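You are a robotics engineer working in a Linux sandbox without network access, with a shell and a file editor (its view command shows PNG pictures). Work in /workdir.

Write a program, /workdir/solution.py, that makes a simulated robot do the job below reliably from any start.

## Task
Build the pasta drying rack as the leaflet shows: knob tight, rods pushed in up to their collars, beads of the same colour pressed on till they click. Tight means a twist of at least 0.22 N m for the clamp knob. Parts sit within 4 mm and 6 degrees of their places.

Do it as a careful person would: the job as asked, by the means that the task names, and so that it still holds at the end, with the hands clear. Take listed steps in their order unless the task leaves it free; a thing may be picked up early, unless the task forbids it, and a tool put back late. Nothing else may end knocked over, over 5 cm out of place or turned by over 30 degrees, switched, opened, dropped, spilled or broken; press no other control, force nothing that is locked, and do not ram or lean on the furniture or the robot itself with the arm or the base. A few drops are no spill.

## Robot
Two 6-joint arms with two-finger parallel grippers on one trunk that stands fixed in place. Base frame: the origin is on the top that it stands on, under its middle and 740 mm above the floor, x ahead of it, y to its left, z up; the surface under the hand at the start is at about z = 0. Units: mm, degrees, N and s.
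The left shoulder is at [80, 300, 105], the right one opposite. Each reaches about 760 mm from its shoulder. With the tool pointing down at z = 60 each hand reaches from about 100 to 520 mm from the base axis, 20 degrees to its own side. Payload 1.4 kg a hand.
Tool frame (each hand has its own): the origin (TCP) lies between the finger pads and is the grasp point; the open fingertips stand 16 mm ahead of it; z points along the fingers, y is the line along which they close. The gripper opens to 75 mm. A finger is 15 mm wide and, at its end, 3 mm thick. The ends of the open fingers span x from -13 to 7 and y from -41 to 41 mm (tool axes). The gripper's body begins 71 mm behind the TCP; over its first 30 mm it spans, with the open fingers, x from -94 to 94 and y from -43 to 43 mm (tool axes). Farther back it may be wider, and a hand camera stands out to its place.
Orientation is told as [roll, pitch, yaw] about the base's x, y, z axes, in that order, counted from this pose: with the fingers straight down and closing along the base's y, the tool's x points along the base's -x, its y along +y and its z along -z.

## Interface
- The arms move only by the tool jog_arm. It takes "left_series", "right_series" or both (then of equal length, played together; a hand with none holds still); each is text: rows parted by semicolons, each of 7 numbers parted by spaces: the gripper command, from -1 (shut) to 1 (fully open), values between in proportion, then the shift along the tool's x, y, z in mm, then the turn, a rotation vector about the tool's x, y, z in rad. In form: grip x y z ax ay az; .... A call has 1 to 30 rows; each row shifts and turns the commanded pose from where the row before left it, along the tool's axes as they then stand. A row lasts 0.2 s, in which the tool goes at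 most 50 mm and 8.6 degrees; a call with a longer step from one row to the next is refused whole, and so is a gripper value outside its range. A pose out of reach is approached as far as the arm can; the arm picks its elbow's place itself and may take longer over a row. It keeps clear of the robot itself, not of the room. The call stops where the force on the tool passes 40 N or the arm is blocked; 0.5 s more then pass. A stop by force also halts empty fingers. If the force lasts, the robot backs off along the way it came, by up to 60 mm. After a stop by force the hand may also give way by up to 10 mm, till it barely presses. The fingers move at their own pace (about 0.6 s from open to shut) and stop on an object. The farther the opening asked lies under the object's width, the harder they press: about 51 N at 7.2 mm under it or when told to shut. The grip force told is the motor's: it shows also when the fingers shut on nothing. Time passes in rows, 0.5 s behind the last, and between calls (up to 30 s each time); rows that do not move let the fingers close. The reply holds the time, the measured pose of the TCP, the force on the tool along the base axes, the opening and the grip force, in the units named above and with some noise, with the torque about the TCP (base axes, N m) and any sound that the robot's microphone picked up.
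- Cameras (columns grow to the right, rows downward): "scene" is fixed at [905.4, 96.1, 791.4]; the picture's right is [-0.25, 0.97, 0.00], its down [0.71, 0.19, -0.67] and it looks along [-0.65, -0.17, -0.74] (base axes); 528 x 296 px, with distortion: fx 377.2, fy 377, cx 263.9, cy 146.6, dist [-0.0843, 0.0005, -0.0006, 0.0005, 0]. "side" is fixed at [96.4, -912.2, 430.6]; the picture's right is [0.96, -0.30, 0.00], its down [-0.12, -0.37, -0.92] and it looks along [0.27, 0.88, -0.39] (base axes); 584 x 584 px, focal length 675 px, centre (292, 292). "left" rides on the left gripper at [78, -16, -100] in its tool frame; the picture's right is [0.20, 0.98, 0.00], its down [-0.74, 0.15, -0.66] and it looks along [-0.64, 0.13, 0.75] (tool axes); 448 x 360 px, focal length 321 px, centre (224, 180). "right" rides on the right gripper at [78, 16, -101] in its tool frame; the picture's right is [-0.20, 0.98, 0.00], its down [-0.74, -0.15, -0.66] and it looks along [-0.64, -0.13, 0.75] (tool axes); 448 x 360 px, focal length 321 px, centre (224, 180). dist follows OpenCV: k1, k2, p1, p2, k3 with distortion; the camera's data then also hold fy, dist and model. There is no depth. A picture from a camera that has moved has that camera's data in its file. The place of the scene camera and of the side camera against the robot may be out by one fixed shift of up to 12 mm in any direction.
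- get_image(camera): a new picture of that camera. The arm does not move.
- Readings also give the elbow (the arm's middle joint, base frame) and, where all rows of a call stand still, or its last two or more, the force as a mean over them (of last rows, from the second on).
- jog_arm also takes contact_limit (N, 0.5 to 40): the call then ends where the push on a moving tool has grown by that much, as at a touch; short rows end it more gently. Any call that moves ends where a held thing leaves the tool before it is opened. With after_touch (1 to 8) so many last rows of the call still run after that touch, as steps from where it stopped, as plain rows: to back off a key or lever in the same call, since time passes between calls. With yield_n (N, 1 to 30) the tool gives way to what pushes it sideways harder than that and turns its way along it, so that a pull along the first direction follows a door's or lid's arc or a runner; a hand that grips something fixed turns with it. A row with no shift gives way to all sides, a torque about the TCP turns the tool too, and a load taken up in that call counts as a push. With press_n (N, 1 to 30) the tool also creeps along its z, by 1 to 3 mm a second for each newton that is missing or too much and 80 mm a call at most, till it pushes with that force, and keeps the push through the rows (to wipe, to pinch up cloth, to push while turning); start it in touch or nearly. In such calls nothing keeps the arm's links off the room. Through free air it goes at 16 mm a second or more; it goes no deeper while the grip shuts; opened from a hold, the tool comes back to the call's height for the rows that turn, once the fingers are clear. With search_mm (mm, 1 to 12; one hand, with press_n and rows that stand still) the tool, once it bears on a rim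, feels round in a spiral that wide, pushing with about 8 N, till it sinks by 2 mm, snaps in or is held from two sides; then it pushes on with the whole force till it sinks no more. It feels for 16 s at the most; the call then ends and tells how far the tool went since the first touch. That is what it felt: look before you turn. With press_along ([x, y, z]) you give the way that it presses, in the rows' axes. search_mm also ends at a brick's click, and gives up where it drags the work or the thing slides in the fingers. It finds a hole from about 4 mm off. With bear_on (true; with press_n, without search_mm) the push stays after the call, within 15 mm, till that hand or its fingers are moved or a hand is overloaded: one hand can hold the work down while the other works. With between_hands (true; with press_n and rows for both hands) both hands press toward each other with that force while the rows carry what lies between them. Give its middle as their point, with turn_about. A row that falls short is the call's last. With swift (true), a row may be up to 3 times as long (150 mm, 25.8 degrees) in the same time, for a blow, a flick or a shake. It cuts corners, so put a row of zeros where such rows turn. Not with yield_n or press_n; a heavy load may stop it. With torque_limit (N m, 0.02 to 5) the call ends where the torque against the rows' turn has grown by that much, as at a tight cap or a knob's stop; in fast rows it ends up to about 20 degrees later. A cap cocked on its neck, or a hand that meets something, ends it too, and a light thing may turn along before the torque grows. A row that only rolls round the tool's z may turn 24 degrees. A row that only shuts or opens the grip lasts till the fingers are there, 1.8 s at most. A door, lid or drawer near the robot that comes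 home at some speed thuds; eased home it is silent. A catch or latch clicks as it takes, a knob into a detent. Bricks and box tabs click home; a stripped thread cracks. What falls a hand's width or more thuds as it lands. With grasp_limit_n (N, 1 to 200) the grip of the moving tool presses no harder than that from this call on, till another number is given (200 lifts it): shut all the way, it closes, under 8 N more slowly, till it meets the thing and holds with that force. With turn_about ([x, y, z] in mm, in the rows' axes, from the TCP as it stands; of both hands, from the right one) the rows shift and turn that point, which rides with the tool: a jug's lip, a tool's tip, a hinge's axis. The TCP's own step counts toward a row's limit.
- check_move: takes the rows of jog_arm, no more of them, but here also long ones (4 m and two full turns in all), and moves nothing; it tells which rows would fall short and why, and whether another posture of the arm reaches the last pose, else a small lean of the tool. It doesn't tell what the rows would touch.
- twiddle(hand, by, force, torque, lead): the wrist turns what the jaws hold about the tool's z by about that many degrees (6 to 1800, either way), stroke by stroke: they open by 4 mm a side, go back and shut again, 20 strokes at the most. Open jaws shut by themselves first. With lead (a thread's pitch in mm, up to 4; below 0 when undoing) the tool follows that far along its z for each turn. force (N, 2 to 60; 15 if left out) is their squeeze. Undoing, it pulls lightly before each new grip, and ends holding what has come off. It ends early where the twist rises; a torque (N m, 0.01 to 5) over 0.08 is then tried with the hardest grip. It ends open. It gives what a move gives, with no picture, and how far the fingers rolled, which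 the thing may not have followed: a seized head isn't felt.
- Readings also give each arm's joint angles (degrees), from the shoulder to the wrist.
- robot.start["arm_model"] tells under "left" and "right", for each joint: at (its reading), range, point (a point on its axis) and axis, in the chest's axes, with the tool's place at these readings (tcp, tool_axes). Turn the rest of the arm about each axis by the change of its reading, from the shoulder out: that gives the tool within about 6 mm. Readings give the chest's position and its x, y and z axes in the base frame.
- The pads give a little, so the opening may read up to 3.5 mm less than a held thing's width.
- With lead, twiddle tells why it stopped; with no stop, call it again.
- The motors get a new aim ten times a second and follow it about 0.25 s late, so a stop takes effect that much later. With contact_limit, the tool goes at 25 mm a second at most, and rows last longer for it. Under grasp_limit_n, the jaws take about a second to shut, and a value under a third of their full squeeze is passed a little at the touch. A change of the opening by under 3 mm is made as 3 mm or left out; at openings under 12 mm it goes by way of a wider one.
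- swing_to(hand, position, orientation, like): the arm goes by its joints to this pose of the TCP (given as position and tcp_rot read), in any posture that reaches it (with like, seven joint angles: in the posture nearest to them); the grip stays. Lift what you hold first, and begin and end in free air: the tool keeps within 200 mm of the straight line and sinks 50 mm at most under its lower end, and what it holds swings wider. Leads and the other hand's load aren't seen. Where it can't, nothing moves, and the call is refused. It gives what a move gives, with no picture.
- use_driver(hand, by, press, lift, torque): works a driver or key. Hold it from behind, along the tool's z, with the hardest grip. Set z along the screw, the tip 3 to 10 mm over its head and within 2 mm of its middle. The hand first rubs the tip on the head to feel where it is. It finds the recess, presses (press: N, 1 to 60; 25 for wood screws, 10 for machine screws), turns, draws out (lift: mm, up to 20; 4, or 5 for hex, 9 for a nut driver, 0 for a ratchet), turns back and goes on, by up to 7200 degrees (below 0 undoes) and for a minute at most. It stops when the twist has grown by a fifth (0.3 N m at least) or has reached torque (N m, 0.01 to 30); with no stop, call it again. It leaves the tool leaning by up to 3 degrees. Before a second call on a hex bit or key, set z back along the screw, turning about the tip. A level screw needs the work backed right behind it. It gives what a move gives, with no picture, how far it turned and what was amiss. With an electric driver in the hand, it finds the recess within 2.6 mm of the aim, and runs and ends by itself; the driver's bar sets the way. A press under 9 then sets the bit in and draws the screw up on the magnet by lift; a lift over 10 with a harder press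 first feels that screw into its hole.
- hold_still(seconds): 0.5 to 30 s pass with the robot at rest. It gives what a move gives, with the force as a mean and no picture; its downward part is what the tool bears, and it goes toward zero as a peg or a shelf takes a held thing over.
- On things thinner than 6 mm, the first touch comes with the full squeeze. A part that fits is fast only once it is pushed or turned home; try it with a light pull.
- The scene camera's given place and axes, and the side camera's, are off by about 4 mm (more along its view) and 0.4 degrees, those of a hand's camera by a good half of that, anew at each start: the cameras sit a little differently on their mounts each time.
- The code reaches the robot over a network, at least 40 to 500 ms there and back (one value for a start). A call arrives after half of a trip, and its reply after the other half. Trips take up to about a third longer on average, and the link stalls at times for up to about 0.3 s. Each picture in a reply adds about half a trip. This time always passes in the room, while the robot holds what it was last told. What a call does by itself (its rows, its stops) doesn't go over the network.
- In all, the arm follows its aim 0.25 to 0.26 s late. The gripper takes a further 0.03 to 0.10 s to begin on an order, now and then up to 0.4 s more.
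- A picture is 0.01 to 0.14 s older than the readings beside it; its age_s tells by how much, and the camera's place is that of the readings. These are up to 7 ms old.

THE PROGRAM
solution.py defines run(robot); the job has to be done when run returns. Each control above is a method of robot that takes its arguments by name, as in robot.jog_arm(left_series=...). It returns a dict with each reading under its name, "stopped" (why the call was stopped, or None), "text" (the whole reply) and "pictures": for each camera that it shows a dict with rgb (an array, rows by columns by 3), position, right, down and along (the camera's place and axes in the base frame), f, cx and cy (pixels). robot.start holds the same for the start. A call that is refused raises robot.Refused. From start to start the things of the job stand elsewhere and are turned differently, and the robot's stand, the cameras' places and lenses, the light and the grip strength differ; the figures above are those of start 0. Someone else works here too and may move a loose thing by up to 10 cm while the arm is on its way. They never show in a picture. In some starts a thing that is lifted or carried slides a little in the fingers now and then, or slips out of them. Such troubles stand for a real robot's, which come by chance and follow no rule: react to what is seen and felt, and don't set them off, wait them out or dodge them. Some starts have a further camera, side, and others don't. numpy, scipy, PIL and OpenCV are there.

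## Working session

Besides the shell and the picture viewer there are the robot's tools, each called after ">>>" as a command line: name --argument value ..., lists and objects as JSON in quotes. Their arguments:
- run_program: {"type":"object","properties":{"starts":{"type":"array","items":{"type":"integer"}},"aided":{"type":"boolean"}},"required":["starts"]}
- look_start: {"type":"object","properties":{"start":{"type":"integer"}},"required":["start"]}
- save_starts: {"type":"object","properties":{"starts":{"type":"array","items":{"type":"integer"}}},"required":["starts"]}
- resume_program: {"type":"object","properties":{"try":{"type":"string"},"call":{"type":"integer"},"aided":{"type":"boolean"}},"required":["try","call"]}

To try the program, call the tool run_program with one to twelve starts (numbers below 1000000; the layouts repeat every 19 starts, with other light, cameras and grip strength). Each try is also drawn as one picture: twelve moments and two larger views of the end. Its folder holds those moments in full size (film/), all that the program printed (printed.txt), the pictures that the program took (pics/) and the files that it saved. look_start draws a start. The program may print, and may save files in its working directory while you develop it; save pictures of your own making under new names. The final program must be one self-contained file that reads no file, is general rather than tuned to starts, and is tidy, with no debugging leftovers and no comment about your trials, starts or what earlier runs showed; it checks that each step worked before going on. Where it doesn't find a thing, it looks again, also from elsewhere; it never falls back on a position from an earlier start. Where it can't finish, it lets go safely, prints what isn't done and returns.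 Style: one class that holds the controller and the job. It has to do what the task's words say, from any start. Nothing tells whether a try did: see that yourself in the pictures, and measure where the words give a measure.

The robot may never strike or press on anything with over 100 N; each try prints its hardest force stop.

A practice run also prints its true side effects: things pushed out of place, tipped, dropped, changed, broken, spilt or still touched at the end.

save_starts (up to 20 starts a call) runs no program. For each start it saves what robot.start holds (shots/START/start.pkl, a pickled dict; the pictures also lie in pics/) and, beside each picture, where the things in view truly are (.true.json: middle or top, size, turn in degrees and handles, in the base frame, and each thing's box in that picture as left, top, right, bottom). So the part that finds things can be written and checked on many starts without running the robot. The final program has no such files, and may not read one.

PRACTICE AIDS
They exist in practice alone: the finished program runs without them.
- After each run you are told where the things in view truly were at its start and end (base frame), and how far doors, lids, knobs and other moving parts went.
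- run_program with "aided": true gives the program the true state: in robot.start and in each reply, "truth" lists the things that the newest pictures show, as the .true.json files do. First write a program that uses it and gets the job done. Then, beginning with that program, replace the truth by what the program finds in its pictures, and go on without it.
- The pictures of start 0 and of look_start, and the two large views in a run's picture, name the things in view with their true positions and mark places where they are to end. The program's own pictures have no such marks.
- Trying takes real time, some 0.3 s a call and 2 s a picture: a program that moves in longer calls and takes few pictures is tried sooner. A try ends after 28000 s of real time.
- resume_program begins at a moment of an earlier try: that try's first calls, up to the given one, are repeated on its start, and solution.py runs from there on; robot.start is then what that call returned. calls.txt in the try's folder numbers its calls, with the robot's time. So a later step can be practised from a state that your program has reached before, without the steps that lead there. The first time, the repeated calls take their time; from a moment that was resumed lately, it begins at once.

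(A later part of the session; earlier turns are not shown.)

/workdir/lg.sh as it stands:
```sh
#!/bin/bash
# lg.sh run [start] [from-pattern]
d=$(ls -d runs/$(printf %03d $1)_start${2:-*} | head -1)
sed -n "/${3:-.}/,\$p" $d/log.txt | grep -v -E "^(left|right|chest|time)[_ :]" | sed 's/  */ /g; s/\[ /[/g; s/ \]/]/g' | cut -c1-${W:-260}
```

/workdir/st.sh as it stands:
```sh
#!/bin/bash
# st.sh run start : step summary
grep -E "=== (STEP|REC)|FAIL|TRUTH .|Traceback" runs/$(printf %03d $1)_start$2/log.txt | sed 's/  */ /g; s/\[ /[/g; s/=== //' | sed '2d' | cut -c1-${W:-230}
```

```bash
cd /workdir; cat src/b_vision.py; for s in 29 38 20 47; do echo "##### $s"; W=200 ./st.sh 31 $s; done
```

```text
def ramp(value, low, high):
    return np.clip((value - low) / (high - low), 0, 1)


def paint_maps(rgb):
    """For each paint, how well each pixel agrees with it (0 to 1)."""
    smooth = cv2.GaussianBlur(rgb.astype(np.float32), (0, 0), 0.8)
    level = np.log(smooth + 6)
    warm, gold = level[..., 0] - level[..., 1], level[..., 1] - level[..., 2]
    bright = smooth.max(2)
    washed = ramp(bright, 235, 252)
    maps = {
        "any": np.ones_like(warm),
        "tray": ramp(warm - 0.1 * gold, 0.02, -0.06) * ramp(warm, -0.36, -0.26) * ramp(gold, 0.2, 0.32)
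        * ramp(gold, 1.15, 0.95),
        "wood": ramp(gold + 0.25 * washed, 0.5, 0.6) * ramp(gold - 1.5 * warm, 0.05, 0.17) * ramp(bright, 35, 60)
        * ramp(warm + 0.2 * washed, 0.14, 0.22) * ramp(gold - 2 * warm - 0.15 * washed, 0.5, 0.35),
        "brown": ramp(warm, 0.32, 0.42) * ramp(gold - 0.75 * warm, -0.1, 0.1),
        "dark": ramp(bright, 150, 90) * ramp(warm, -0.04, 0.04) * ramp(warm, 0.34, 0.24) * ramp(gold, 0.62, 0.48),
        "paper": ramp(bright, 70, 110) * ramp(warm, -0.06, 0.0) * ramp(warm + gold, 0.62, 0.48) * ramp(gold, 0.0, 0.08),
        "red": ramp(warm, 0.35, 0.55) * ramp(gold - 0.75 * warm, 0.1, -0.05),
        "yellow": ramp(gold - 2 * warm, 0.35, 0.55) * ramp(warm, -0.06, 0.02) * ramp(gold, 0.55, 0.7)
        * ramp(bright, 50, 90),
        "green": ramp(warm - 0.5 * gold, -0.44, -0.6) * ramp(warm, -0.08, -0.18),
        "blue": ramp(gold + warm, 0.2, -0.05),
    }
    return np.stack([maps[name] for name in PAINTS], -1).astype(np.float32)


def new_view(picture):
    """A picture without its lens's distortion, with the camera's given pose and the paint maps."""
    rgb, centre = np.asarray(picture["rgb"]), np.array([picture["cx"], picture["cy"]]) - 0.5
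    if picture.get("dist") is not None:
        lens = np.array([[picture["f"], 0, centre[0]], [0, picture["f"], centre[1]], [0, 0, 1]])
        rgb = cv2.undistort(rgb, lens, np.asarray(picture["dist"], float))
    axes = Rotation.from_matrix(np.array([picture["right"], picture["down"], picture["along"]]).T).as_matrix()
    smooth = cv2.GaussianBlur(rgb.astype(np.float32), (0, 0), 0.6)
    return SimpleNamespace(T=pose(picture["position"], axes), f=picture["f"], centre=centre, rgb=rgb, smooth=smooth,
                           coarse=np.log(cv2.GaussianBlur(smooth, (0, 0), 1.0) + 30), paints=paint_maps(rgb))


def patched(shots):
    """One picture from (picture, bodies) pairs of a fixed camera, each pixel from where the bodies are farthest."""
    view, rooms = new_view(shots[0][0]), []
    for _, bodies in shots:
        free = np.ones(view.rgb.shape[:2], np.uint8)
        for shape, T in bodies:
            corners = np.clip(project(view, apply(T, shape.cloud)), -5000, 5000).astype(np.int32)
            cv2.fillConvexPoly(free, cv2.convexHull(corners), 0)
        rooms.append(cv2.distanceTransform(free, cv2.DIST_L2, 3) - cv2.distanceTransform(1 - free, cv2.DIST_L2, 3))
    choice = np.argmax(rooms, axis=0)[None, ..., None]
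    return dict(shots[0][0], rgb=np.take_along_axis(np.array([shot[0]["rgb"] for shot in shots]), choice, 0)[0])


def paint_at(view, pixels, paints):
    """Agreement of the pixels (one row of them for each entry of paints) with those paints."""
    height, width = view.rgb.shape[:2]
    column = np.clip(np.rint(pixels[..., 0]), 0, width - 1).astype(int)
    row = np.clip(np.rint(pixels[..., 1]), 0, height - 1).astype(int)
    return view.paints[row, column, paints.reshape((-1,) + (1,) * (pixels.ndim - 2))]


def outline(view, shape, T, blockers):
    """The shape's edge points that the view should show; borders are those at which their paint ends."""
    eye = view.T[:3, 3]
    points, outs, paints = visible_edges(shape, apply(inv(T), eye))
    world = apply(T, points)
    pixels = project(view, world)
    keep = in_frame(view, pixels, 4) & ((world - eye) @ view.T[:3, 2] > 20)
    keep[keep] = ~hidden(eye, world[keep], [(shape, T, -0.3), *blockers])
    world, outs = world[keep], outs[keep] @ T[:3, :3].T
    beyond = 2 * (world + 2 * outs) - eye
    alike = [(shape, T, 0), *(body for body in blockers if body[0].paint == shape.paint)]
    borders = (paints[keep] > 0) & ((paints[keep] != shape.paint) | ~hidden(eye, beyond, alike))
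    return SimpleNamespace(points=points[keep], pixels=pixels[keep], normals=unit((outs @ view.T[:3, :3])[:, :2]),
                           outs=outs, paints=paints[keep], borders=borders, share=keep.sum() / max(len(keep), 1))


def edge_profiles(view, edges, reach):
    """For the places along each edge point's normal: their worth with and nearly without the paint, and offsets."""
    steps = np.arange(-reach - 2, reach + 3)
    line = edges.pixels[:, None] + steps[:, None] * edges.normals[:, None]
    along = edges.normals[:, None, ::-1] * (1.2, -1.2)
    colour = sum(sample(view.smooth, line + k * along) for k in (-1, 0, 1)) / 3
    slope = np.linalg.norm(colour[:, 2:] - colour[:, :-2], axis=2)
    before, middle, after = slope[:, :-2], slope[:, 1:-1], slope[:, 2:]
    peak = (middle >= before) & (middle > after)
    places = steps[2:-2] + np.where(peak, 0.5 * (after - before) / np.maximum(2 * middle - before - after, 1e-3), 0)
    contrast = middle / (colour[:, 2:-2].mean(2) + 30)
    own = paint_at(view, line[:, 2:-2] - 2 * edges.normals[:, None], edges.paints)
    own *= 1 - edges.borders[:, None] * paint_at(view, line[:, 2:-2] + 2.5 * edges.normals[:, None], edges.paints)
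    strength = peak * ramp(contrast, 0.05, 0.2) * in_frame(view, line[:, 2:-2])
    return strength * (0.35 + 0.65 * own), strength * (0.75 + 0.25 * own), places


def edge_slopes(view, T, edges):
    """How far each edge point moves along its normal, in pixels, for a nudge of the shape."""
    in_view = inv(view.T) @ T
    local = apply(in_view, edges.points)
    n, depth = edges.normals, local[:, 2:]
    push = np.c_[n, -(n * local[:, :2]).sum(1, keepdims=True) / depth] * view.f / depth @ in_view[:3, :3]
    return np.c_[push, np.cross(edges.points, push)]


def fit_edges(view, shape, start, expected, spread, blockers, reach=8):
    """Fits a shape to the picture's edges, from start on, held to expected by the covariance spread."""
    T, firmness = start, np.linalg.inv(spread + np.diag([1e-4] * 3 + [1e-8] * 3))
    for reach in (reach, max(reach // 2, 3), 3, 2):
        edges = outline(view, shape, T, blockers)
        if len(edges.points) < 10:
            return None
        worth, strength, places = edge_profiles(view, edges, reach + 1)
        slopes, pull = edge_slopes(view, T, edges), offset(T, expected)
        rows, step = np.arange(len(worth)), np.zeros(6)
        for width in np.geomspace(reach * 0.6, max(reach * 0.2, 0.6), 5):
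            miss = places - (slopes @ step)[:, None]
            votes = worth / (1 + (miss / width) ** 2) ** 2
            best = votes.argmax(1)
            weight = votes[rows, best] / (0.6 + width) ** 2
            information = slopes.T @ (slopes * weight[:, None])
            step = np.linalg.solve(information + firmness, slopes.T @ (weight * places[rows, best]) + firmness @ pull)
        T = nudge(T, step)
    support = (strength * np.exp(-(miss / 1.3) ** 2)).max(1)
    colours = paint_at(view, edges.pixels - 2 * edges.normals, edges.paints)[edges.paints >= PAINTS.index("red")]
    return SimpleNamespace(T=T, information=information, match=support.mean(), count=len(support), edges=edges,
                           support=support, colours=colours)


def sight_doubt(view, fit):
    """How wrong a fit's distance may be, since blur and rounded edges change a thing's size in the picture."""
    sight = apply(inv(fit.T), view.T[:3, 3]) - fit.edges.points.mean(0)
    sight = np.r_[sight * 0.6 / np.ptp(fit.edges.pixels, axis=0).mean(), 0, 0, 0]
    return np.outer(sight, sight)


def border_score(view, inner, outer, paints):
    """For points just inside and outside of a border: how well the picture shows the paint ending there."""
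    inner, outer = project(view, inner), project(view, outer)
    seen = in_frame(view, inner) & in_frame(view, outer)
    contrast = ramp(np.linalg.norm(sample(view.coarse, inner) - sample(view.coarse, outer), axis=-1), 0.08, 0.3)
    return (seen * (0.3 * contrast + 0.7 * (paint_at(view, inner, paints) - paint_at(view, outer, paints)))).sum(0)


def border_points(view, shape, T, count):
    """Some points on a shape's borders, whether in the picture or not, their ways outward and their paints."""
    wide = SimpleNamespace(T=pose(view.T[:3, 3], align(Z, T[:3, 3] - view.T[:3, 3])), f=0.1, centre=view.centre,
                           rgb=view.rgb)
    edges = outline(wide, shape, T, [])
    rows = np.flatnonzero(edges.borders)
    if len(rows):
        shares = np.cumsum(np.bincount(edges.paints[rows])[edges.paints[rows]] ** -0.6)
        rows = rows[np.searchsorted(shares, np.linspace(0, shares[-1], count))]
    return apply(T, edges.points[rows]), edges.outs[rows], edges.paints[rows]


def search_places(view, shape, rests, centre, reach, step, count=5):
    """The likeliest poses of a shape that lies as one of the rests, shifted to within reach of centre."""
    cells = int(np.ceil(reach / 80))
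    middles = (np.arange(cells) - (cells - 1) / 2) * 2 * reach / cells
    shifts, found = grid(*[np.arange(-reach / cells, reach / cells + 1, step)] * 2, 0), []
    for middle, rest in product(grid(centre[0] + middles, centre[1] + middles, 0), rests):
        points, outs, paints = border_points(view, shape, shifted(rest, middle), 60)
        points, outs = points[:, None] + shifts, 0.7 * step * outs[:, None]
        score = border_score(view, points - outs, points + outs, paints) / 60
        found.append((score.max(), shifted(rest, middle + shifts[score.argmax()])))
    return sorted(found, key=lambda entry: -entry[0])[:count]


def search_tilt(views, bodies):
    """The turn of a camera, the same in all of its views, by which they agree best with the known bodies."""
    turns = Rotation.from_rotvec(np.radians(grid(*[np.arange(-9, 9.1, 0.75)] * 2, np.arange(-7.5, 8, 1.5))))
    score = 0
    for view, (shape, T) in product(views, bodies):
        points, outs, paints = border_points(view, shape, T, 50)
        ends = [np.einsum("kji,nj->nki", turns.as_matrix(), apply(inv(view.T), points + side * outs))
                for side in (-6, 6)]
        score = score + border_score(view, *(apply(view.T, end) for end in ends), paints)
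    return turns[score.argmax()].as_matrix()
##### 29
STEP survey t0 cpu1 19:44:04
STEP fit_post t53 cpu25 19:45:17
 TRUTH post [278 11 99] y-82 t0 e[1 1 0]
STEP fit_beam t105 cpu27 19:46:06
!!! FAIL the post is not where it was
RECOVER
 TRUTH beam [276 12 212] y-81 t1 e[1 2 2]
 TRUTH post [279 11 99] y-82 t0 e[1 3 0] | beam [279 11 151] y-81 t0 e[1 3 0]
STEP fit_disc t149 cpu32 19:46:55
 TRUTH disc [278 10 170] y-138 t0 e[2 3 1] | knob [407 284 31] y-114 t0 e[-25 -54 0]
STEP fit_knob t189 cpu35 19:47:39
!!! FAIL the knob is not where it was
RECOVER
 TRUTH knob [407 284 31] y-114 t0 e[-25 -54 0]
 TRUTH post [278 11 99] y-81 t0 e[1 2 0] | knob [278 11 198] y-165 t0 e[2 2 1]
STEP tighten_knob t230 cpu37 19:48:27
 TRUTH base [278 11 15] y-82 t0 e[1 1 2] | post [278 11 99] y-82 t0 e[1 1 0] | beam [278 11 151] y-85 t0 e[2 1 0] | disc [278 11 170] y-150 t0 e[2 1 1] | knob [278 11 191] y115 t0 e[2 1 0]
STEP fit_rod_blue t875 cpu44 19:56:05
!!! FAIL the blue rod is stuck in its hole
RECOVER
 TRUTH post [279 11 99] y-82 t1 e[0 1 0] | beam [280 11 151] y-82 t1 e[-1 0 0] | disc [280 11 170] y-149 t1 e[0 1 1] | green rod [398 -243 29] y11 t90 e[-3 0 0] | blue rod [384 -101 149] y163 t90 e[1 
!!! FAIL the blue rod is stuck in its hole
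RECOVER
 TRUTH post [278 11 99] y-82 t0 e[1 1 0] | beam [278 11 151] y-81 t0 e[1 1 0] | disc [278 11 170] y-148 t0 e[2 1 1] | blue rod [381 -100 151] y153 t91 e[1 1 0] | knob [278 11 191] y116 t0 e[2 1 0]
 TRUTH post [278 11 99] y-81 t0 e[1 1 0] | disc [278 11 170] y-147 t0 e[2 1 1] | blue rod [365 25 151] y-130 t88 e[1 1 -1] | knob [278 11 191] y117 t0 e[2 1 0]
STEP fit_rod_green t1046 cpu52 19:59:49
 TRUTH post [279 11 99] y-81 t0 e[0 1 0] | beam [279 11 151] y-81 t0 e[0 4 0] | disc [278 11 170] y-148 t0 e[1 1 1] | green rod [320 17 151] y-2 t88 e[0 5 0] | blue rod [366 24 151] y-158 t88 e[0 5 -1
STEP fit_rod_yellow t1109 cpu56 20:00:58
 TRUTH post [279 11 99] y-82 t0 e[-1 1 0] | beam [279 11 151] y-81 t0 e[0 6 1] | yellow rod [237 4 151] y-31 t88 e[1 6 1] | green rod [320 17 151] y-3 t88 e[1 6 0] | blue rod [366 24 151] y-161 t88 e[
STEP fit_rod_red t1162 cpu59 20:02:01
 TRUTH post [278 11 99] y-83 t0 e[0 1 0] | beam [278 11 151] y-83 t0 e[2 1 1] | disc [278 11 170] y-149 t0 e[1 1 1] | red rod [191 -1 151] y-111 t88 e[1 2 2] | yellow rod [237 5 151] y-3 t88 e[1 2 1] 
STEP fit_bead_blue t1218 cpu62 20:03:22
 TRUTH post [278 11 99] y-82 t0 e[1 1 0] | beam [278 11 151] y-82 t0 e[1 2 0] | disc [278 11 170] y-148 t0 e[1 1 1] | red rod [191 -2 151] y-161 t88 e[1 3 1] | yellow rod [237 5 151] y-2 t88 e[0 2 1] 
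STEP fit_bead_green t1296 cpu65 20:08:04
!!! FAIL the green bead is not where it was
RECOVER
 TRUTH red bead [245 248 26] y164 t90 e[2 4 0] | green bead [238 359 26] y173 t90 e[5 -31 0]
 TRUTH post [279 11 99] y-81 t0 e[0 2 0] | beam [279 11 151] y-81 t0 e[0 2 0] | red rod [192 -3 151] y-160 t88 e[0 4 1] | yellow rod [237 4 151] y-2 t88 e[1 4 1] | green rod [320 17 150] y8 t90 e[1 3 
STEP fit_bead_yellow t1444 cpu72 20:16:46
!!! FAIL the yellow bead found no way in
RECOVER
 TRUTH red rod [192 -3 151] y-161 t88 e[1 4 1] | yellow rod [237 1 151] y2 t89 e[2 2 1] | green rod [320 17 150] y9 t90 e[1 2 1] | blue rod [365 24 150] y-172 t90 e[2 2 0] | knob [278 11 191] y117 t0 
!!! FAIL the yellow bead found no way in
RECOVER
 TRUTH post [279 11 99] y-82 t0 e[0 2 0] | beam [279 11 151] y-82 t0 e[1 3 0] | disc [279 11 170] y-148 t0 e[1 2 1] | red rod [192 -2 151] y-161 t88 e[1 4 1] | yellow rod [238 -4 151] y1 t89 e[2 2 0] 
 TRUTH base [279 11 15] y-82 t0 e[-1 3 2] | beam [279 11 151] y-82 t0 e[1 4 0] | disc [278 11 170] y-148 t0 e[2 2 1] | red rod [192 -2 151] y-161 t88 e[1 6 2] | yellow rod [237 5 150] y9 t90 e[1 5 2] 
STEP fit_bead_red t1851 cpu91 20:34:33
 TRUTH beam [279 11 151] y-82 t0 e[1 7 0] | red rod [192 -1 150] y-172 t90 e[0 8 3] | yellow rod [237 5 150] y9 t90 e[1 8 2] | green rod [320 16 150] y8 t90 e[1 8 1] | blue rod [366 22 150] y-173 t90 
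STEP park_left t2012 cpu98 20:40:33
 TRUTH beam [279 11 151] y-82 t0 e[1 7 0] | red rod [192 -1 150] y-172 t90 e[0 8 3] | yellow rod [237 5 150] y9 t90 e[1 8 2] | green rod [320 16 150] y8 t90 e[1 8 1] | blue rod [366 22 150] y-173 t90 
STEP park_right t2016 cpu99 20:40:36
 TRUTH beam [279 11 151] y-82 t0 e[1 7 0] | red rod [192 -1 150] y-172 t90 e[0 8 3] | yellow rod [237 5 150] y9 t90 e[1 8 2] | green rod [320 16 150] y8 t90 e[1 8 1] | blue rod [366 22 150] y-173 t90 
##### 38
STEP survey t0 cpu1 19:44:05
STEP fit_post t48 cpu25 19:45:16
 TRUTH post [394 -35 99] y-179 t0 e[0 0 -1]
STEP fit_beam t98 cpu27 19:46:03
!!! FAIL the post is not where it was
RECOVER
 TRUTH base [366 -67 15] y-91 t0 e[1 -1 2] | post [366 -67 99] y89 t0 e[1 -1 -1] | beam [363 -67 212] y-93 t1 e[2 1 1]
 TRUTH beam [365 -67 151] y-90 t0 e[2 1 0]
STEP fit_disc t209 cpu44 19:48:23
 TRUTH beam [365 -66 151] y-90 t0 e[2 0 0] | disc [366 -67 170] y-136 t0 e[1 1 0]
STEP fit_knob t247 cpu47 19:49:04
 TRUTH beam [366 -67 151] y-90 t0 e[1 1 0] | knob [366 -67 198] y83 t0 e[1 1 0]
STEP tighten_knob t282 cpu49 19:49:39
!!! FAIL there is no way to the knob
RECOVER
!!! FAIL there is no way to the knob
RECOVER
!!! FAIL there is no way to the knob
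RECOVER
!!! FAIL there is no way to the knob
RECOVER
!!! FAIL there is no way to the knob
RECOVER
!!! FAIL there is no way to the knob
STEP park_left t300 cpu50 19:49:52
STEP park_right t303 cpu50 19:49:54
##### 20
STEP survey t0 cpu1 19:43:58
STEP fit_post t51 cpu26 19:45:12
!!! FAIL the post is not where it was
RECOVER
 TRUTH post [310 -75 99] y-105 t0 e[1 1 0] | red bead [294 173 26] y160 t90 e[2 1 0] | yellow bead [349 173 26] y160 t90 e[2 0 0] | green bead [294 248 26] y160 t90 e[2 0 0] | blue bead [349 248 26] y
STEP fit_beam t111 cpu29 19:46:05
!!! FAIL the post is not where it was
RECOVER
 TRUTH beam [309 -73 215] y-105 t1 e[2 1 1] | red bead [294 173 26] y159 t90 e[1 1 0] | yellow bead [349 173 26] y159 t90 e[2 1 0] | green bead [294 248 26] y159 t90 e[1 1 0] | blue bead [349 248 26] 
 TRUTH post [310 -75 99] y-106 t0 e[1 1 0] | beam [310 -75 151] y-107 t0 e[1 1 0]
STEP fit_disc t158 cpu34 19:46:58
 TRUTH disc [310 -76 170] y-137 t0 e[2 2 0]
STEP fit_knob t196 cpu36 19:47:44
 TRUTH disc [309 -75 170] y-136 t0 e[3 1 1] | knob [310 -75 198] y-118 t0 e[2 1 1] | red bead [294 173 26] y160 t90 e[1 0 0] | yellow bead [349 173 26] y160 t90 e[2 0 0] | green bead [294 248 26] y160
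STEP tighten_knob t235 cpu38 19:48:35
!!! FAIL there is no way to the knob
RECOVER
!!! FAIL there is no way to the knob
RECOVER
!!! FAIL the knob is not where it was
RECOVER
 TRUTH base [306 -79 19] y-103 t3 e[5 4 -2] | post [309 -88 103] y-103 t7 e[2 13 -4] | beam [311 -94 155] y-103 t7 e[1 19 -3] | disc [312 -97 174] y-134 t7 e[0 22 -3] | knob [313 -100 202] y147 t7 e[-
!!! FAIL the knob is not where it was
RECOVER
 TRUTH base [292 -97 25] y-92 t5 e[19 22 -8] | post [302 -105 109] y-92 t9 e[9 30 -10] | beam [309 -110 161] y-92 t9 e[3 35 -9] | disc [312 -112 179] y-122 t9 e[0 37 -8] | knob [315 -115 207] y158 t9 
!!! FAIL the knob is not where it was
RECOVER
 TRUTH base [290 -102 22] y-90 t3 e[21 27 -5] | post [299 -109 106] y-90 t8 e[13 34 -7] | beam [304 -113 158] y-90 t8 e[8 38 -6] | disc [307 -114 177] y-120 t8 e[5 39 -6] | knob [309 -117 205] y160 t8
!!! FAIL the knob is not where it was
 TRUTH base [296 -94 15] y-94 t0 e[15 19 2] | post [299 -95 99] y-94 t2 e[13 20 0] | beam [301 -95 151] y-94 t2 e[11 20 1] | disc [302 -95 170] y-129 t2 e[10 20 1] | knob [302 -95 198] y157 t2 e[10 20
STEP park_left t387 cpu42 19:51:11
 TRUTH base [296 -94 15] y-94 t0 e[15 19 2] | post [297 -94 99] y-94 t0 e[15 19 0] | beam [297 -94 151] y-94 t0 e[15 19 1] | disc [297 -94 170] y-129 t0 e[15 19 1] | knob [297 -94 198] y157 t0 e[15 19
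STEP park_right t390 cpu42 19:51:12
 TRUTH base [296 -94 15] y-94 t0 e[15 19 2] | post [297 -94 99] y-94 t0 e[15 19 0] | beam [297 -94 151] y-94 t0 e[15 19 1] | disc [297 -94 170] y-129 t0 e[15 19 1] | knob [297 -94 198] y157 t0 e[15 19
##### 47
STEP survey t0 cpu1 19:43:57
STEP fit_post t47 cpu25 19:45:06
 TRUTH post [246 -32 99] y-84 t0 e[0 1 -1] | red bead [247 211 26] y158 t90 e[0 1 0] | yellow bead [302 209 26] y158 t90 e[0 0 0] | green bead [250 286 26] y158 t90 e[0 1 0] | blue bead [305 284 26] y
STEP fit_beam t95 cpu27 19:45:51
!!! FAIL the post is not where it was
RECOVER
 TRUTH beam [246 -33 212] y-84 t2 e[2 1 3] | red bead [247 211 26] y157 t90 e[0 1 0] | yellow bead [302 209 26] y157 t90 e[0 0 0] | green bead [250 286 26] y157 t90 e[0 1 0] | blue bead [305 284 26] y
!!! FAIL the beam does not show in the fingers
RECOVER
 TRUTH beam [246 -33 211] y-83 t2 e[1 0 2]
!!! FAIL the beam does not show in the fingers
RECOVER
 TRUTH beam [246 -33 209] y-82 t2 e[1 1 3]
!!! FAIL the beam does not show in the fingers
RECOVER
 TRUTH beam [245 -32 210] y-81 t2 e[2 0 3]
!!! FAIL the beam does not show in the fingers
RECOVER
 TRUTH beam [245 -31 211] y-81 t2 e[2 0 2]
!!! FAIL the beam does not show in the fingers
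 TRUTH beam [245 -31 210] y-81 t2 e[2 0 3]
STEP park_left t170 cpu39 19:47:23
STEP park_right t175 cpu39 19:47:27
 TRUTH beam [240 -333 198] y-100 t19 e[0 1 3]
```

```bash
cd /workdir; W=220 ./lg.sh 31 20 "STEP tighten_knob" | head -70
```

```text
=== STEP tighten_knob t235 cpu38 19:48:35
#149 t237 r 1r d[0.2 0.2 0.1] at[288.7 -177.4 216.] dq[-0.1 0.2 -0.2 0.5 -0.4 -0.4] F[0.1 -0.5 0.4] M[-0.03, 0.03, -0.02] g48.0 
#150 t240 r 11r d[-9.6 75.2 41.9] at[279.2 -102.2 257.9] dq[0. 0. 0. 0. 0. 0.] F[-4.8 -4.9 1.2] M[0.59, -0.46, 0.19] g48.0 right hand out of reach, approached as far as the arm can: row 11 (row 11: the arm would meet the
!!! FAIL there is no way to the knob
=== RECOVER
 TRUTH 
#151 t241 l 3r d[6.1 8.2 -3.9] at[317.9 -19.9 237.1] dq[0.4 -0.7 0.1 -1.1 -1.3 0.1] F[4.7 -1.8 1.7] M[-0.05, 0.09, 0.01] g54.0 
#151 t241 r 1r d[4.1 3.7 -4.6] at[283.2 -98.5 253.3] dq[-0.1 -1.5 0.3 0.2 -0.2 -0.4] F[-2.3 -2.8 0.6] M[0.16, -0.07, 0.12] g48.0 
#152 t242 r 1r d[0. 0. 0.] at[283.2 -98.5 253.3] dq[-0.1 -1.5 0.3 0.2 -0.2 -0.4] F[-2.6 -1.9 1.5] M[0.14, -0.05, 0.12] g48.0 
#153 t243 r 2r d[6.3 6.7 -2.6] at[289.6 -91.8 250.7] dq[0. 0. 0. 0. 0. 0.] F[-4.2 -5. 3.2] M[0.52, -0.44, 0.21] g48.0 right hand out of reach, approached as far as the arm can: row 2 (row 2: the arm would meet the other 
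!!! FAIL there is no way to the knob
=== RECOVER
 TRUTH 
#154 t244 l 3r d[5.1 7.4 -6.7] at[329.7 -4.7 229.4] dq[0.2 -0.6 0.3 -1. -1. 0.1] F[0. 1.4 -3.] M[-0.01, 0.1, -0.05] g54.0 
#154 t244 r 1r d[3.4 0.9 -7.1] at[292.9 -90.8 243.6] dq[-0.2 -1.2 -0.3 0.2 -1.1 -0.6] F[0.6 -0.8 2.] M[0.11, -0.06, 0.12] g48.0 
#155 t245 r 1r d[-0. 0.1 -0.] at[292.9 -90.7 243.6] dq[-0.2 -1.2 -0.3 0.2 -1.1 -0.6] F[-1.2 -0.6 1.7] M[0.1, -0.09, 0.08] g48.0 
#156 t246 r 2r d[2.6 2.4 -1.4] at[295.5 -88.4 242.2] dq[-0.2 -0.7 0.6 0.6 -0.3 -0.5] F[-3.6 -3. 2.4] M[0.31, -0.29, 0.13] g48.0 
#157 t246 PIC left
 holder True m0.66 n70 d[0.1 -1.9 2.4] [-0.1 -0.1 -0.1] -> [379.3 -341.4 -0.4] y0.8 t0.2
 post True m0.93 n19 d[-2.4 -2. -0.3] [0.2 0. -0.5] -> [310.9 -74.6 8.5] y-17.6 t0.3
 beam True m0.84 n243 d[-0.8 -0.9 0.2] [-0.2 0.2 0.1] -> [311.6 -74.5 151.5] y-17.2 t0.3
 knob True m0.69 n106 d[-0.1 -0.1 -0.1] [-0.1 0.1 0.] -> [311.7 -74.6 183.5] y-17.6 t0.3
#158 t246 PIC right
 tray True m0.68 n50 d[3. -2.9 -1.4] [-0.5 -0.2 -0.6] -> [380.6 163.4 -0.4] y-0.3 t0.1
 beam True m0.74 n277 d[1.5 -1.3 -0.2] [0.2 0.2 0.3] -> [311.8 -74.8 151.6] y-17.2 t0.3
 knob True m0.58 n104 d[0.6 -0.3 -0.2] [0.1 0. -0.] -> [312. -75.1 183.4] y-17.6 t0.3
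#159 t249 r 6r d[16.3 13.4 -19.8] at[309.9 -73.5 222.5] dq[-0.4 1. 1.4 1.6 0.8 -0.8] F[-8.5 -3.8 6.9] M[0.76, -0.6, 0.18] g48.0 
#160 t252 r 10r d[13.8 -12.1 -12.2] at[323.7 -85.6 210.3] dq[1.1 -0.1 0.2 2.4 -1.2 -2.3] F[0.1 -5.3 5.9] M[0.81, -0.09, -0.15] g48.0 
#161 t254 r 5r d[-0.7 0.6 -1.5] at[323. -85.1 208.8] dq[2. -0. 0.1 2.7 -1.9 -2.5] F[0.4 -6.5 5.7] M[0.84, 0.03, -0.26] g48.0 
#162 t254 r 1r d[-2.4 -1.3 -0.1] at[320.6 -86.3 208.7] dq[2.1 0.1 -0.1 2.3 -2. -3.4] F[1.2 -7.1 4.5] M[1.02, -0.03, -0.36] g32.4 
#163 t258 r 19r {'torque_limit': 0.3} d[-11.2 0.4 0.1] at[309.4 -85.9 208.8] dq[0. 0. 0. 0. 0. 0.] F[-3.7 -1.4 -3.6] M[0.03, -0.12, -0.07] g32.2 stopped in row 7 (right hand): the torque grew by the amount asked; the com
#164 t258 r 1r d[-1.1 0.7 0.1] at[308.3 -85.2 208.9] dq[0.4 -0.4 0.5 0.7 -0.4 0.] F[-0.3 0.5 -2.3] M[0.02, -0.14, -0.05] g32.2 
#165 t260 r 1r d[-3.7 -0.5 -1.5] at[304.5 -85.6 207.4] dq[0.2 -0.5 0.5 -0.1 -0. 0.] F[-0.2 -1. -2.1] M[-0.01, -0.05, 0.03] g48.2 
#166 t260 PIC left
 post True m0.82 n90 d[0.4 -0.9 -0.1] [0.3 -0. 0.6] -> [311.1 -74.8 8.6] y-17.5 t0.3
 beam True m0.79 n157 d[-0.7 0.5 0.2] [-0. 0.3 1.7] -> [311.9 -74.8 151.6] y-17.1 t0.3
 knob True m0.63 n70 d[-0.3 -0.2 -0.4] [0.1 -0.1 -0.] -> [311.9 -75.1 183.] y-17.5 t0.3
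#167 t260 PIC right
 beam True m0.76 n422 d[0.1 -0.5 -0.1] [0.1 0.1 2.2] -> [311.8 -74.8 151.6] y-17.1 t0.3
 knob True m0.57 n106 d[0. -0. 0.2] [0. -0.1 -0.] -> [311.9 -75.1 183.1] y-17.5 t0.3
#168 t262 r 7r d[10.8 0.1 -1.7] at[314.2 -86.3 205.] dq[1.3 -0.5 0.2 0.4 -2.1 -1.4] F[2.5 -2.2 -0.2] M[0.24, 0.24, -0.3] g48.5 
#169 t264 r 4r d[0.1 -0. 0.7] at[314.4 -86.3 205.8] dq[1.6 -1.1 0.4 -0.7 -2.6 -1.6] F[2.3 -5.1 -1.4] M[0.39, 0.22, -0.26] g48.5 
#170 t265 r 1r d[2.1 1. 0.6] at[316.4 -85.3 206.4] dq[1.9 -1.1 0.5 -0.1 -2.5 -1.6] F[2.4 -4.6 0.1] M[0.39, 0.38, -0.27] g32.2 
#171 t266 r 3r d[-1.3 -0.2 -0.7] at[315.1 -85.5 205.7] dq[1.5 -0.1 2. 0.7 -0.7 -0.2] F[6.2 -1.5 7.2] M[0.21, 0.26, -0.16] g32.2 
#172 t267 r 3r d[-1.9 0.8 -0.2] at[313.2 -84.6 205.4] dq[1.4 -0.1 2. 0.7 -0.6 0.6] F[3.2 -3.9 5.1] M[0.31, 0.12, -0.06] g32.2 
#173 t269 r 4r d[-1.3 0.9 -0.1] at[312. -83.7 205.3] dq[1.1 -0.2 2.3 0.6 -0.8 1.] F[3.1 -4.7 4.8] M[0.32, -0.04, -0.05] g32.2 
#174 t270 r 4r d[-1.5 0.3 -0.] at[310.5 -83.4 205.3] dq[1. -0.1 2.1 0.7 -0.7 1.3] F[2.1 -2.5 5.1] M[0.22, 0.0, 0.0] g32.2 
#175 t272 r 4r d[-0.8 0.6 0.1] at[309.8 -82.7 205.3] dq[0.9 -0. 2. 1. -0.8 1.1] F[3.7 -1. 6.8] M[0.02, 0.04, 0.02] g32.2 
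#176 t273 r 4r d[-1.5 0.5 0.2] at[308.3 -82.2 205.5] dq[0.6 0.1 2. 1.1 -0.9 1.3] F[2.3 -1.6 5.2] M[0.08, -0.13, 0.02] g32.2 
#177 t275 r 4r d[-1.1 0.2 -0.4] at[307.2 -81.9 205.1] dq[0.6 0.3 1.8 1.3 -0.6 2.] F[1.8 -1.7 5.] M[0.06, -0.22, 0.13] g32.2 
#178 t276 r 5r d[-0.9 0.6 0.1] at[306.3 -81.4 205.3] dq[0.5 0.3 1.8 1.4 -0.7 2.] F[1.7 -0.9 4.7] M[0.04, -0.26, 0.13] g32.2 
#179 t278 r 5r d[-0.6 0.1 -0.4] at[305.7 -81.2 204.9] dq[0.4 0.4 1.6 1.6 -0.8 1.9] F[-0.1 -2.2 3.6] M[0.07, -0.32, 0.09] g32.2 
#180 t280 r 5r d[-0.5 0.4 -0.2] at[305.1 -80.8 204.7] dq[0.5 0.3 1.8 1.6 -0.6 2.2] F[0.9 -1.1 3.9] M[0.03, -0.3, 0.13] g32.2 
#181 t281 r 5r d[-1. 0.1 0.1] at[304.1 -80.7 204.9] dq[0.4 0.4 1.6 1.7 -0.6 2.2] F[0.4 -2.9 4.] M[0.04, -0.38, 0.14] g32.2 
#182 t283 r 5r d[-0.8 0.3 0.] at[303.3 -80.5 204.9] dq[0.4 0.3 1.8 1.5 -0.4 2.8] F[-0.8 -2.1 2.5] M[0.08, -0.47, 0.17] g32.2 
#183 t285 r 5r d[-1. -0.4 -0.1] at[302.2 -80.9 204.9] dq[0.4 0.6 1.5 1.6 -0.6 2.6] F[-1.3 -1.8 3.4] M[0.05, -0.64, 0.22] g32.2 
#184 t286 r 5r d[-0.7 0.7 0.2] at[301.5 -80.2 205.1] dq[0.3 0.6 1.6 1.1 -0.4 3.2] F[-2.7 -3. 1.8] M[0.06, -0.66, 0.22] g32.2 
#185 t288 r 6r d[-1.2 0.5 -0.2] at[300.3 -79.7 204.9] dq[0.1 0.7 1.6 1.1 -0.6 3.] F[-2.2 -2.7 1.4] M[0.04, -0.78, 0.31] g32.2 
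#186 t290 r 6r d[-0.4 -0.3 0.] at[299.9 -80. 205.] dq[-0.1 0.7 1.6 0.9 -0.3 3.2] F[-4.8 -3.6 0.4] M[0.0, -0.83, 0.32] g32.2 
#187 t292 r 6r d[-2.4 0.7 -0.2] at[297.5 -79.3 204.8] dq[-0.2 0.9 1.4 0.8 -0.7 2.9] F[-2.2 -3. 1.7] M[-0.01, -0.72, 0.29] g32.2 
#188 t294 r 6r d[-0.7 0.1 0.3] at[296.8 -79.3 205.1] dq[-0.4 1. 1.4 0.7 -0.3 3.2] F[-3.5 -2.3 2.9] M[-0.17, -0.72, 0.35] g32.2 
#189 t296 r 6r d[-1.2 0.3 0.] at[295.6 -79. 205.2] dq[-0.4 1.1 1.3 0.6 -0.1 3.1] F[-5.7 -3.4 2.] M[0.11, -0.91, 0.3] g32.2 
#190 t297 r 6r d[-0.8 0.4 0.] at[294.8 -78.6 205.2] dq[-0.3 1.1 1.3 0.5 0.4 3.9] F[-4. -2.2 2.9] M[-0.02, -0.69, 0.33] g32.2 
#191 t300 r 7r d[-1.3 0.7 0.2] at[293.5 -78. 205.4] dq[-0.1 1.5 0.9 0.9 1.7 6.4] F[-3.1 -1.8 1.6] M[0.14, -0.71, 0.33] g32.2 
#192 t302 r 8r d[-1.8 1.1 -0.2] at[291.7 -76.8 205.2] dq[-0.1 2.2 -0. 2.4 3.1 10.1] F[-1. -2.1 1.7] M[0.34, -0.57, 0.34] g32.2 
#193 t305 r 11r d[-1.7 0.9 0.2] at[290. -75.9 205.4] dq[0. 3.2 -1.2 3.8 4.6 14.] F[-0.3 -3.1 1.] M[0.3, -0.54, 0.33] g32.2 
#194 t308 r 13r d[-1.9 0.5 0.9] at[288.1 -75.4 206.3] dq[0.2 4.4 -2.3 5.2 6.3 18.9] F[-0.3 -2. 2.2] M[0.26, -0.48, 0.28] g32.2 
#195 t312 r 15r d[-2.8 0.6 0.3] at[285.4 -74.8 206.6] dq[0. 5.7 -3.8 6.9 7.1 22.5] F[1. -1.6 2.] M[0.15, -0.3, 0.25] g32.2 
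#196 t316 r 17r d[-1.6 -0.2 0.5] at[283.8 -75. 207.1] dq[-0.1 7. -5.3 8.5 7.8 25.7] F[0.1 -2.5 1.7] M[0.18, -0.22, 0.26] g32.2 
#197 t320 r 18r d[-1.5 0.4 0.5] at[282.3 -74.6 207.6] dq[-0.3 8.2 -6.6 10. 8.2 28.8] F[0.5 -1.3 2.4] M[0.3, -0.34, 0.28] g32.2 
```

```bash
cd /workdir; W=220 ./lg.sh 31 47 "STEP fit_beam" | head -75
```

```text
=== STEP fit_beam t95 cpu27 19:45:51
#56 t100 r 17r d[-4.1 -179. 92.2] at[245.1 -332.9 204.6] dq[0. -0. -0.1 0.1 0.4 0.4] F[0.5 -0.6 1.3] M[0.0, 0.0, 0.06] g75.0 
#57 t101 l 1r d[0.1 -0.3 0.2] at[223.5 -36.1 166.7] dq[0. -0.3 0.6 -0.3 0.1 -0.1] F[0.9 -1.3 0.7] M[0.03, -0.02, 0.01] g56.4 
#58 t105 l 14r d[90.7 173.2 -78.6] at[314.2 137.2 88.1] dq[-0.6 0.3 0.2 -0.2 -0.2 -0.6] F[3.2 -1.5 1.4] M[0.08, 0.05, -0.03] g56.4 
#59 t105 PIC left
 beam True m0.90 n221 d[0.6 -0.1 -0.2] [-0. -0.4 -0.] -> [315.9 140.2 28.9] y173.1 t0.1
#60 t107 l 7r d[2.5 3.7 -34.3] at[317.2 141.2 53.9] dq[-0.3 0.1 0.3 -0.3 -0.3 -0.3] F[-1.5 1.5 0.1] M[-0.02, 0.02, 0.0] g56.4 
#61 t107 PIC left
 beam True m0.88 n199 d[0.2 0.2 0.] [0.1 -0.1 -0.] -> [315.9 140.1 28.9] y173.1 t0.1
#62 t109 l 5r d[-0.6 -1.7 -16.5] at[316.4 139.8 37.4] dq[-0.1 0.4 0.2 -0.2 -0.2 -0.2] F[1.2 -0.6 1.1] M[0.04, 0.01, -0.01] g56.4 
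#63 t109 l 1r d[-0.5 -0. -1.7] at[315.9 139.8 35.7] dq[-0.1 0.2 0.2 -0.2 -0.1 -0.5] F[0.4 0.6 -0.2] M[-0.02, 0.01, 0.01] g56.4 
#64 t110 l 1r d[-0.2 0.1 -0.8] at[315.7 139.9 34.9] dq[-0.1 0. 0.3 -0.3 -0.1 -0.3] F[1.4 -0.3 0.3] M[0.07, 0.11, 0.0] g29.4 
#65 t112 l 6r d[-0.8 0.3 25.8] at[314.8 140.2 60.7] dq[-0.2 -0.6 -0.5 0.5 -0.2 -0.3] F[-0.1 1.2 -1.6] M[0.03, 0.0, 0.03] g29.4 
#66 t112 PIC left
 beam True m0.80 n141 d[-0.2 0.2 0.] [-0. 0.3 0.1] -> [315.4 140.1 55.2] y172.7 t0.2
#67 t119 l 25r d[-175. 20.8 -11.] at[140.1 161. 50.2] dq[0.1 0.4 -0. -0.2 0. 0.] F[-0.1 2.2 0.3] M[0.04, 0.01, 0.04] g29.4 
#68 t119 PIC left
 beam True m0.67 n141 d[-0.1 -0. -0.1] [-0.2 -0. 0.1] -> [139.6 161.3 43.5] y75.1 t0.2
#69 t121 l 6r d[1. -3. -26.9] at[140.9 158.7 22.6] dq[0. -0.2 0.3 -0.1 0.2 0.3] F[-0.5 3.1 -0.7] M[-0.24, 0.06, -0.05] g29.4 
#70 t123 l 4r d[-0.1 0.1 -1.6] at[140.8 158.9 21.] dq[0.2 0.3 1.1 -1.1 0.4 0.5] F[-0.5 1.1 5.7] M[-0.35, 0.15, -0.02] g29.5 
#71 t123 l 1r d[-0.2 0.2 0.2] at[140.6 159.1 21.2] dq[-0.2 -0.3 0.3 -0.2 0.3 0.3] F[-0.6 1. 0.4] M[-0.01, 0.02, -0.03] g29.5 
#72 t124 l 1r d[0.4 -0. -0.1] at[141. 159.1 21.1] dq[-0.3 -0.3 0.2 -0.1 -0. -0.1] F[0.4 -0.4 0.6] M[-0.01, -0.05, 0.02] g55.5 
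#73 t126 l 7r d[0.3 -0.1 43.9] at[141.3 159. 65.] dq[0.1 -0.5 -0.3 0.5 0. -0.2] F[-0.9 -0.5 -0.6] M[0.0, 0.02, 0.04] g55.5 
#74 t126 PIC left
 beam True m0.86 n221 d[-0.2 0.6 1.9] [0.1 0.4 0.2] -> [139.5 159.5 13.3] y75.2 t0.1
#75 t131 l 20r d[105.6 176.8 140.4] at[247.6 336.3 204.9] dq[-0.4 0.2 -0.6 0.6 -0.3 -0.1] F[-1.7 -0.9 -3.4] M[0.02, -0.06, -0.04] g55.5 
#76 t132 r 1r d[-0.1 -0.4 -0.1] at[245. -334.1 205.1] dq[0.3 0. -0.1 0.1 0.3 0.3] F[1.1 0. 0.] M[-0.02, 0.02, 0.01] g56.0 
#77 t138 r 21r d[-108.2 467.8 -138.3] at[136.8 133.8 66.8] dq[0.4 0.6 -0.2 0.2 0.3 -0.3] F[-0.7 2.2 1.7] M[-0.07, 0.03, 0.02] g56.0 
#78 t138 PIC right
 beam True m0.89 n227 d[0. -0.5 1.3] [0.3 -0.3 0.4] -> [139.8 159.5 13.6] y75.3 t0.0
#79 t140 r 7r d[1.3 16.2 -26.7] at[137.1 150. 37.1] dq[0.4 0.4 -0. -0.5 0.1 -0.3] F[0.6 -1.1 -0.6] M[-0.04, 0.04, -0.02] g56.0 
#80 t140 PIC right
 beam True m0.78 n183 d[0. 0.1 0.3] [0.3 -0.1 0.1] -> [139.9 159.5 13.6] y75.4 t0.0
#81 t142 r 5r d[1.6 8.8 -15.7] at[138.9 159.5 21.1] dq[0.1 0.1 0.5 -0.9 0.2 0.] F[-0.5 -1.3 0.] M[0.01, 0.0, -0.01] g56.0 
#82 t143 r 1r d[0.3 1.5 0.7] at[139.3 161. 21.9] dq[0.1 0.2 0.3 -0.4 0.2 0.1] F[-0.1 1.8 0.4] M[-0.15, 0.01, -0.03] g29.6 
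#83 t144 r 6r d[-0.5 -4.7 21.6] at[138.8 156.3 43.5] dq[0.1 -0.6 -0.6 -0.1 0.1 0.] F[0.2 -0.7 -2.4] M[0.04, 0.01, -0.04] g29.6 
#84 t144 PIC right
 beam True m0.78 n115 d[-2.6 0.2 2.] [0.9 0. 0.] -> [138.7 153.4 36.7] y75.7 t1.4
#85 t151 r 28r d[110. -188.4 177.9] at[249.7 -31.4 221.1] dq[0.5 -0.2 0. -0.1 0.6 0.2] F[-0.5 -0.6 -1.6] M[0.04, 0.0, 0.0] g29.6 
#86 t151 PIC left
#87 t151 PIC right
 beam False m0.25 n115 d[-0.1 0.6 -0.1] [-0.2 0.3 0.1] -> [247.8 -32.3 214.8] y6.3 t0.9
!!! FAIL the post is not where it was
=== RECOVER
 TRUTH beam [246 -33 212] y-84 t2 e[2 1 3] | red bead [247 211 26] y157 t90 e[0 1 0] | yellow bead [302 209 26] y157 t90 e[0 0 0] | green bead [250 286 26] y157 t90 e[0 1 0] | blue bead [305 284 26] y157 t90 e[0 0 0]
#88 t153 l 1r d[0.2 0.1 0.1] at[247.7 336.5 205.4] dq[-0.3 0. -0.3 0.4 -0.2 0.1] F[-0.6 -0.6 -0.5] M[-0.01, -0.02, -0.02] g55.5 
#88 t153 r 1r d[-0.4 -0.2 0.2] at[251.1 -32.2 221.5] dq[0.4 0. 0.1 -0.3 0.6 -0.] F[0.3 -0.4 -1.4] M[0.03, 0.04, 0.0] g29.6 
#89 t156 l 12r d[-92.6 -245.8 -67.1] at[155.1 90.7 138.3] dq[-0.2 -0.3 0.8 -0.7 -0.1 -0.5] F[-1.1 1.5 -0.4] M[0.04, 0.02, 0.07] g55.5 
#90 t156 PIC left
 holder False m0.39 n139 d[0.1 -0.3 1.] [0.1 0.1 0.1] -> [341.8 -322.2 -0.2] y4.3 t0.1
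 base True m0.77 n237 d[1.2 4.9 1.] [-0.5 0.4 0.1] -> [246.5 -32.3 0.1] y6.8 t0.1
 find base True 0.6s [(0.62, [246, -31, 0], 7), (0.62, [246, -37, 0], 7), (0.43, [246, -31, 0], 17), (0.42, [240, -37, 0], 7)]
#91 t158 r 1r d[-0.1 -0.3 -1.2] at[251. -32.5 220.2] dq[0.4 -0.3 -0.1 -0.1 0.5 0.1] F[1. 1.3 0.1] M[0.01, 0.0, -0.03] g29.6 
#92 t158 PIC left
 post True m0.84 n176 d[-0.8 0.3 -0.6] [-0.4 0.3 2.5] -> [245.9 -31.8 7.8] y8.7 t0.2
#93 t158 PIC right
 beam False m0.23 n116 d[-0.1 0.6 -0.2] [-0.2 0.3 0.1] -> [247.4 -32.9 213.4] y6.7 t0.8
!!! FAIL the beam does not show in the fingers
=== RECOVER
 TRUTH beam [246 -33 211] y-83 t2 e[1 0 2]
#94 t160 l 1r d[-0.1 -0.3 0.2] at[154.3 91.3 138.] dq[-0.1 -0.5 0.7 -0.5 -0.1 -0.3] F[-0.3 -0.7 0.] M[0.0, 0.03, 0.02] g55.5 
#94 t160 r 1r d[-0.6 -1.1 -0.6] at[250.4 -33.6 219.3] dq[0.4 -0.2 0. -0.5 0.5 0.] F[0.3 -0.5 -1.7] M[0.05, 0.02, 0.01] g29.6 
#95 t161 r 2r d[0.6 1.5 -0.6] at[251. -32.1 218.7] dq[0.3 -0.7 0.1 -0.5 0.3 -0.2] F[1. 1.1 0.] M[0.02, 0.0, -0.06] g29.6 
#96 t161 PIC left
 post True m0.83 n176 d[-0.1 0.3 -0.3] [-0.3 0.3 0.8] -> [245.9 -31.5 7.7] y9.1 t0.3
#97 t161 PIC right
 beam False m0.28 n115 d[0.1 0.6 0.7] [-0.1 -0.3 0.1] -> [247.2 -32.5 211.9] y8.3 t1.2
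!!! FAIL the beam does not show in the fingers
=== RECOVER
 TRUTH beam [246 -33 209] y-82 t2 e[1 1 3]
#98 t163 l 1r d[-0.1 -0.4 0.2] at[154.3 91.2 138.] dq[-0.2 -0.1 0.3 -0.1 -0.1 -0.3] F[0.4 0.3 -0.7] M[-0.01, 0.02, -0.01] g55.5 
#98 t163 r 1r d[-0.9 -0. -0.5] at[249.9 -31.9 217.9] dq[0.3 -0.3 -0.2 -0.2 0.3 -0.2] F[1.8 2.3 2.4] M[-0.01, 0.07, 0.03] g29.6 
#99 t164 r 2r d[-0.2 0.5 1.6] at[249.7 -31.5 219.5] dq[0.4 -0.5 0.1 -0.5 0.4 0.2] F[0. -1.7 -1.3] M[0.02, -0.02, -0.04] g29.6 
#100 t164 PIC left
 post True m0.83 n176 d[-0.1 0. -0.2] [-0.2 0.2 0.4] -> [245.8 -31.4 7.7] y9.3 t0.3
```

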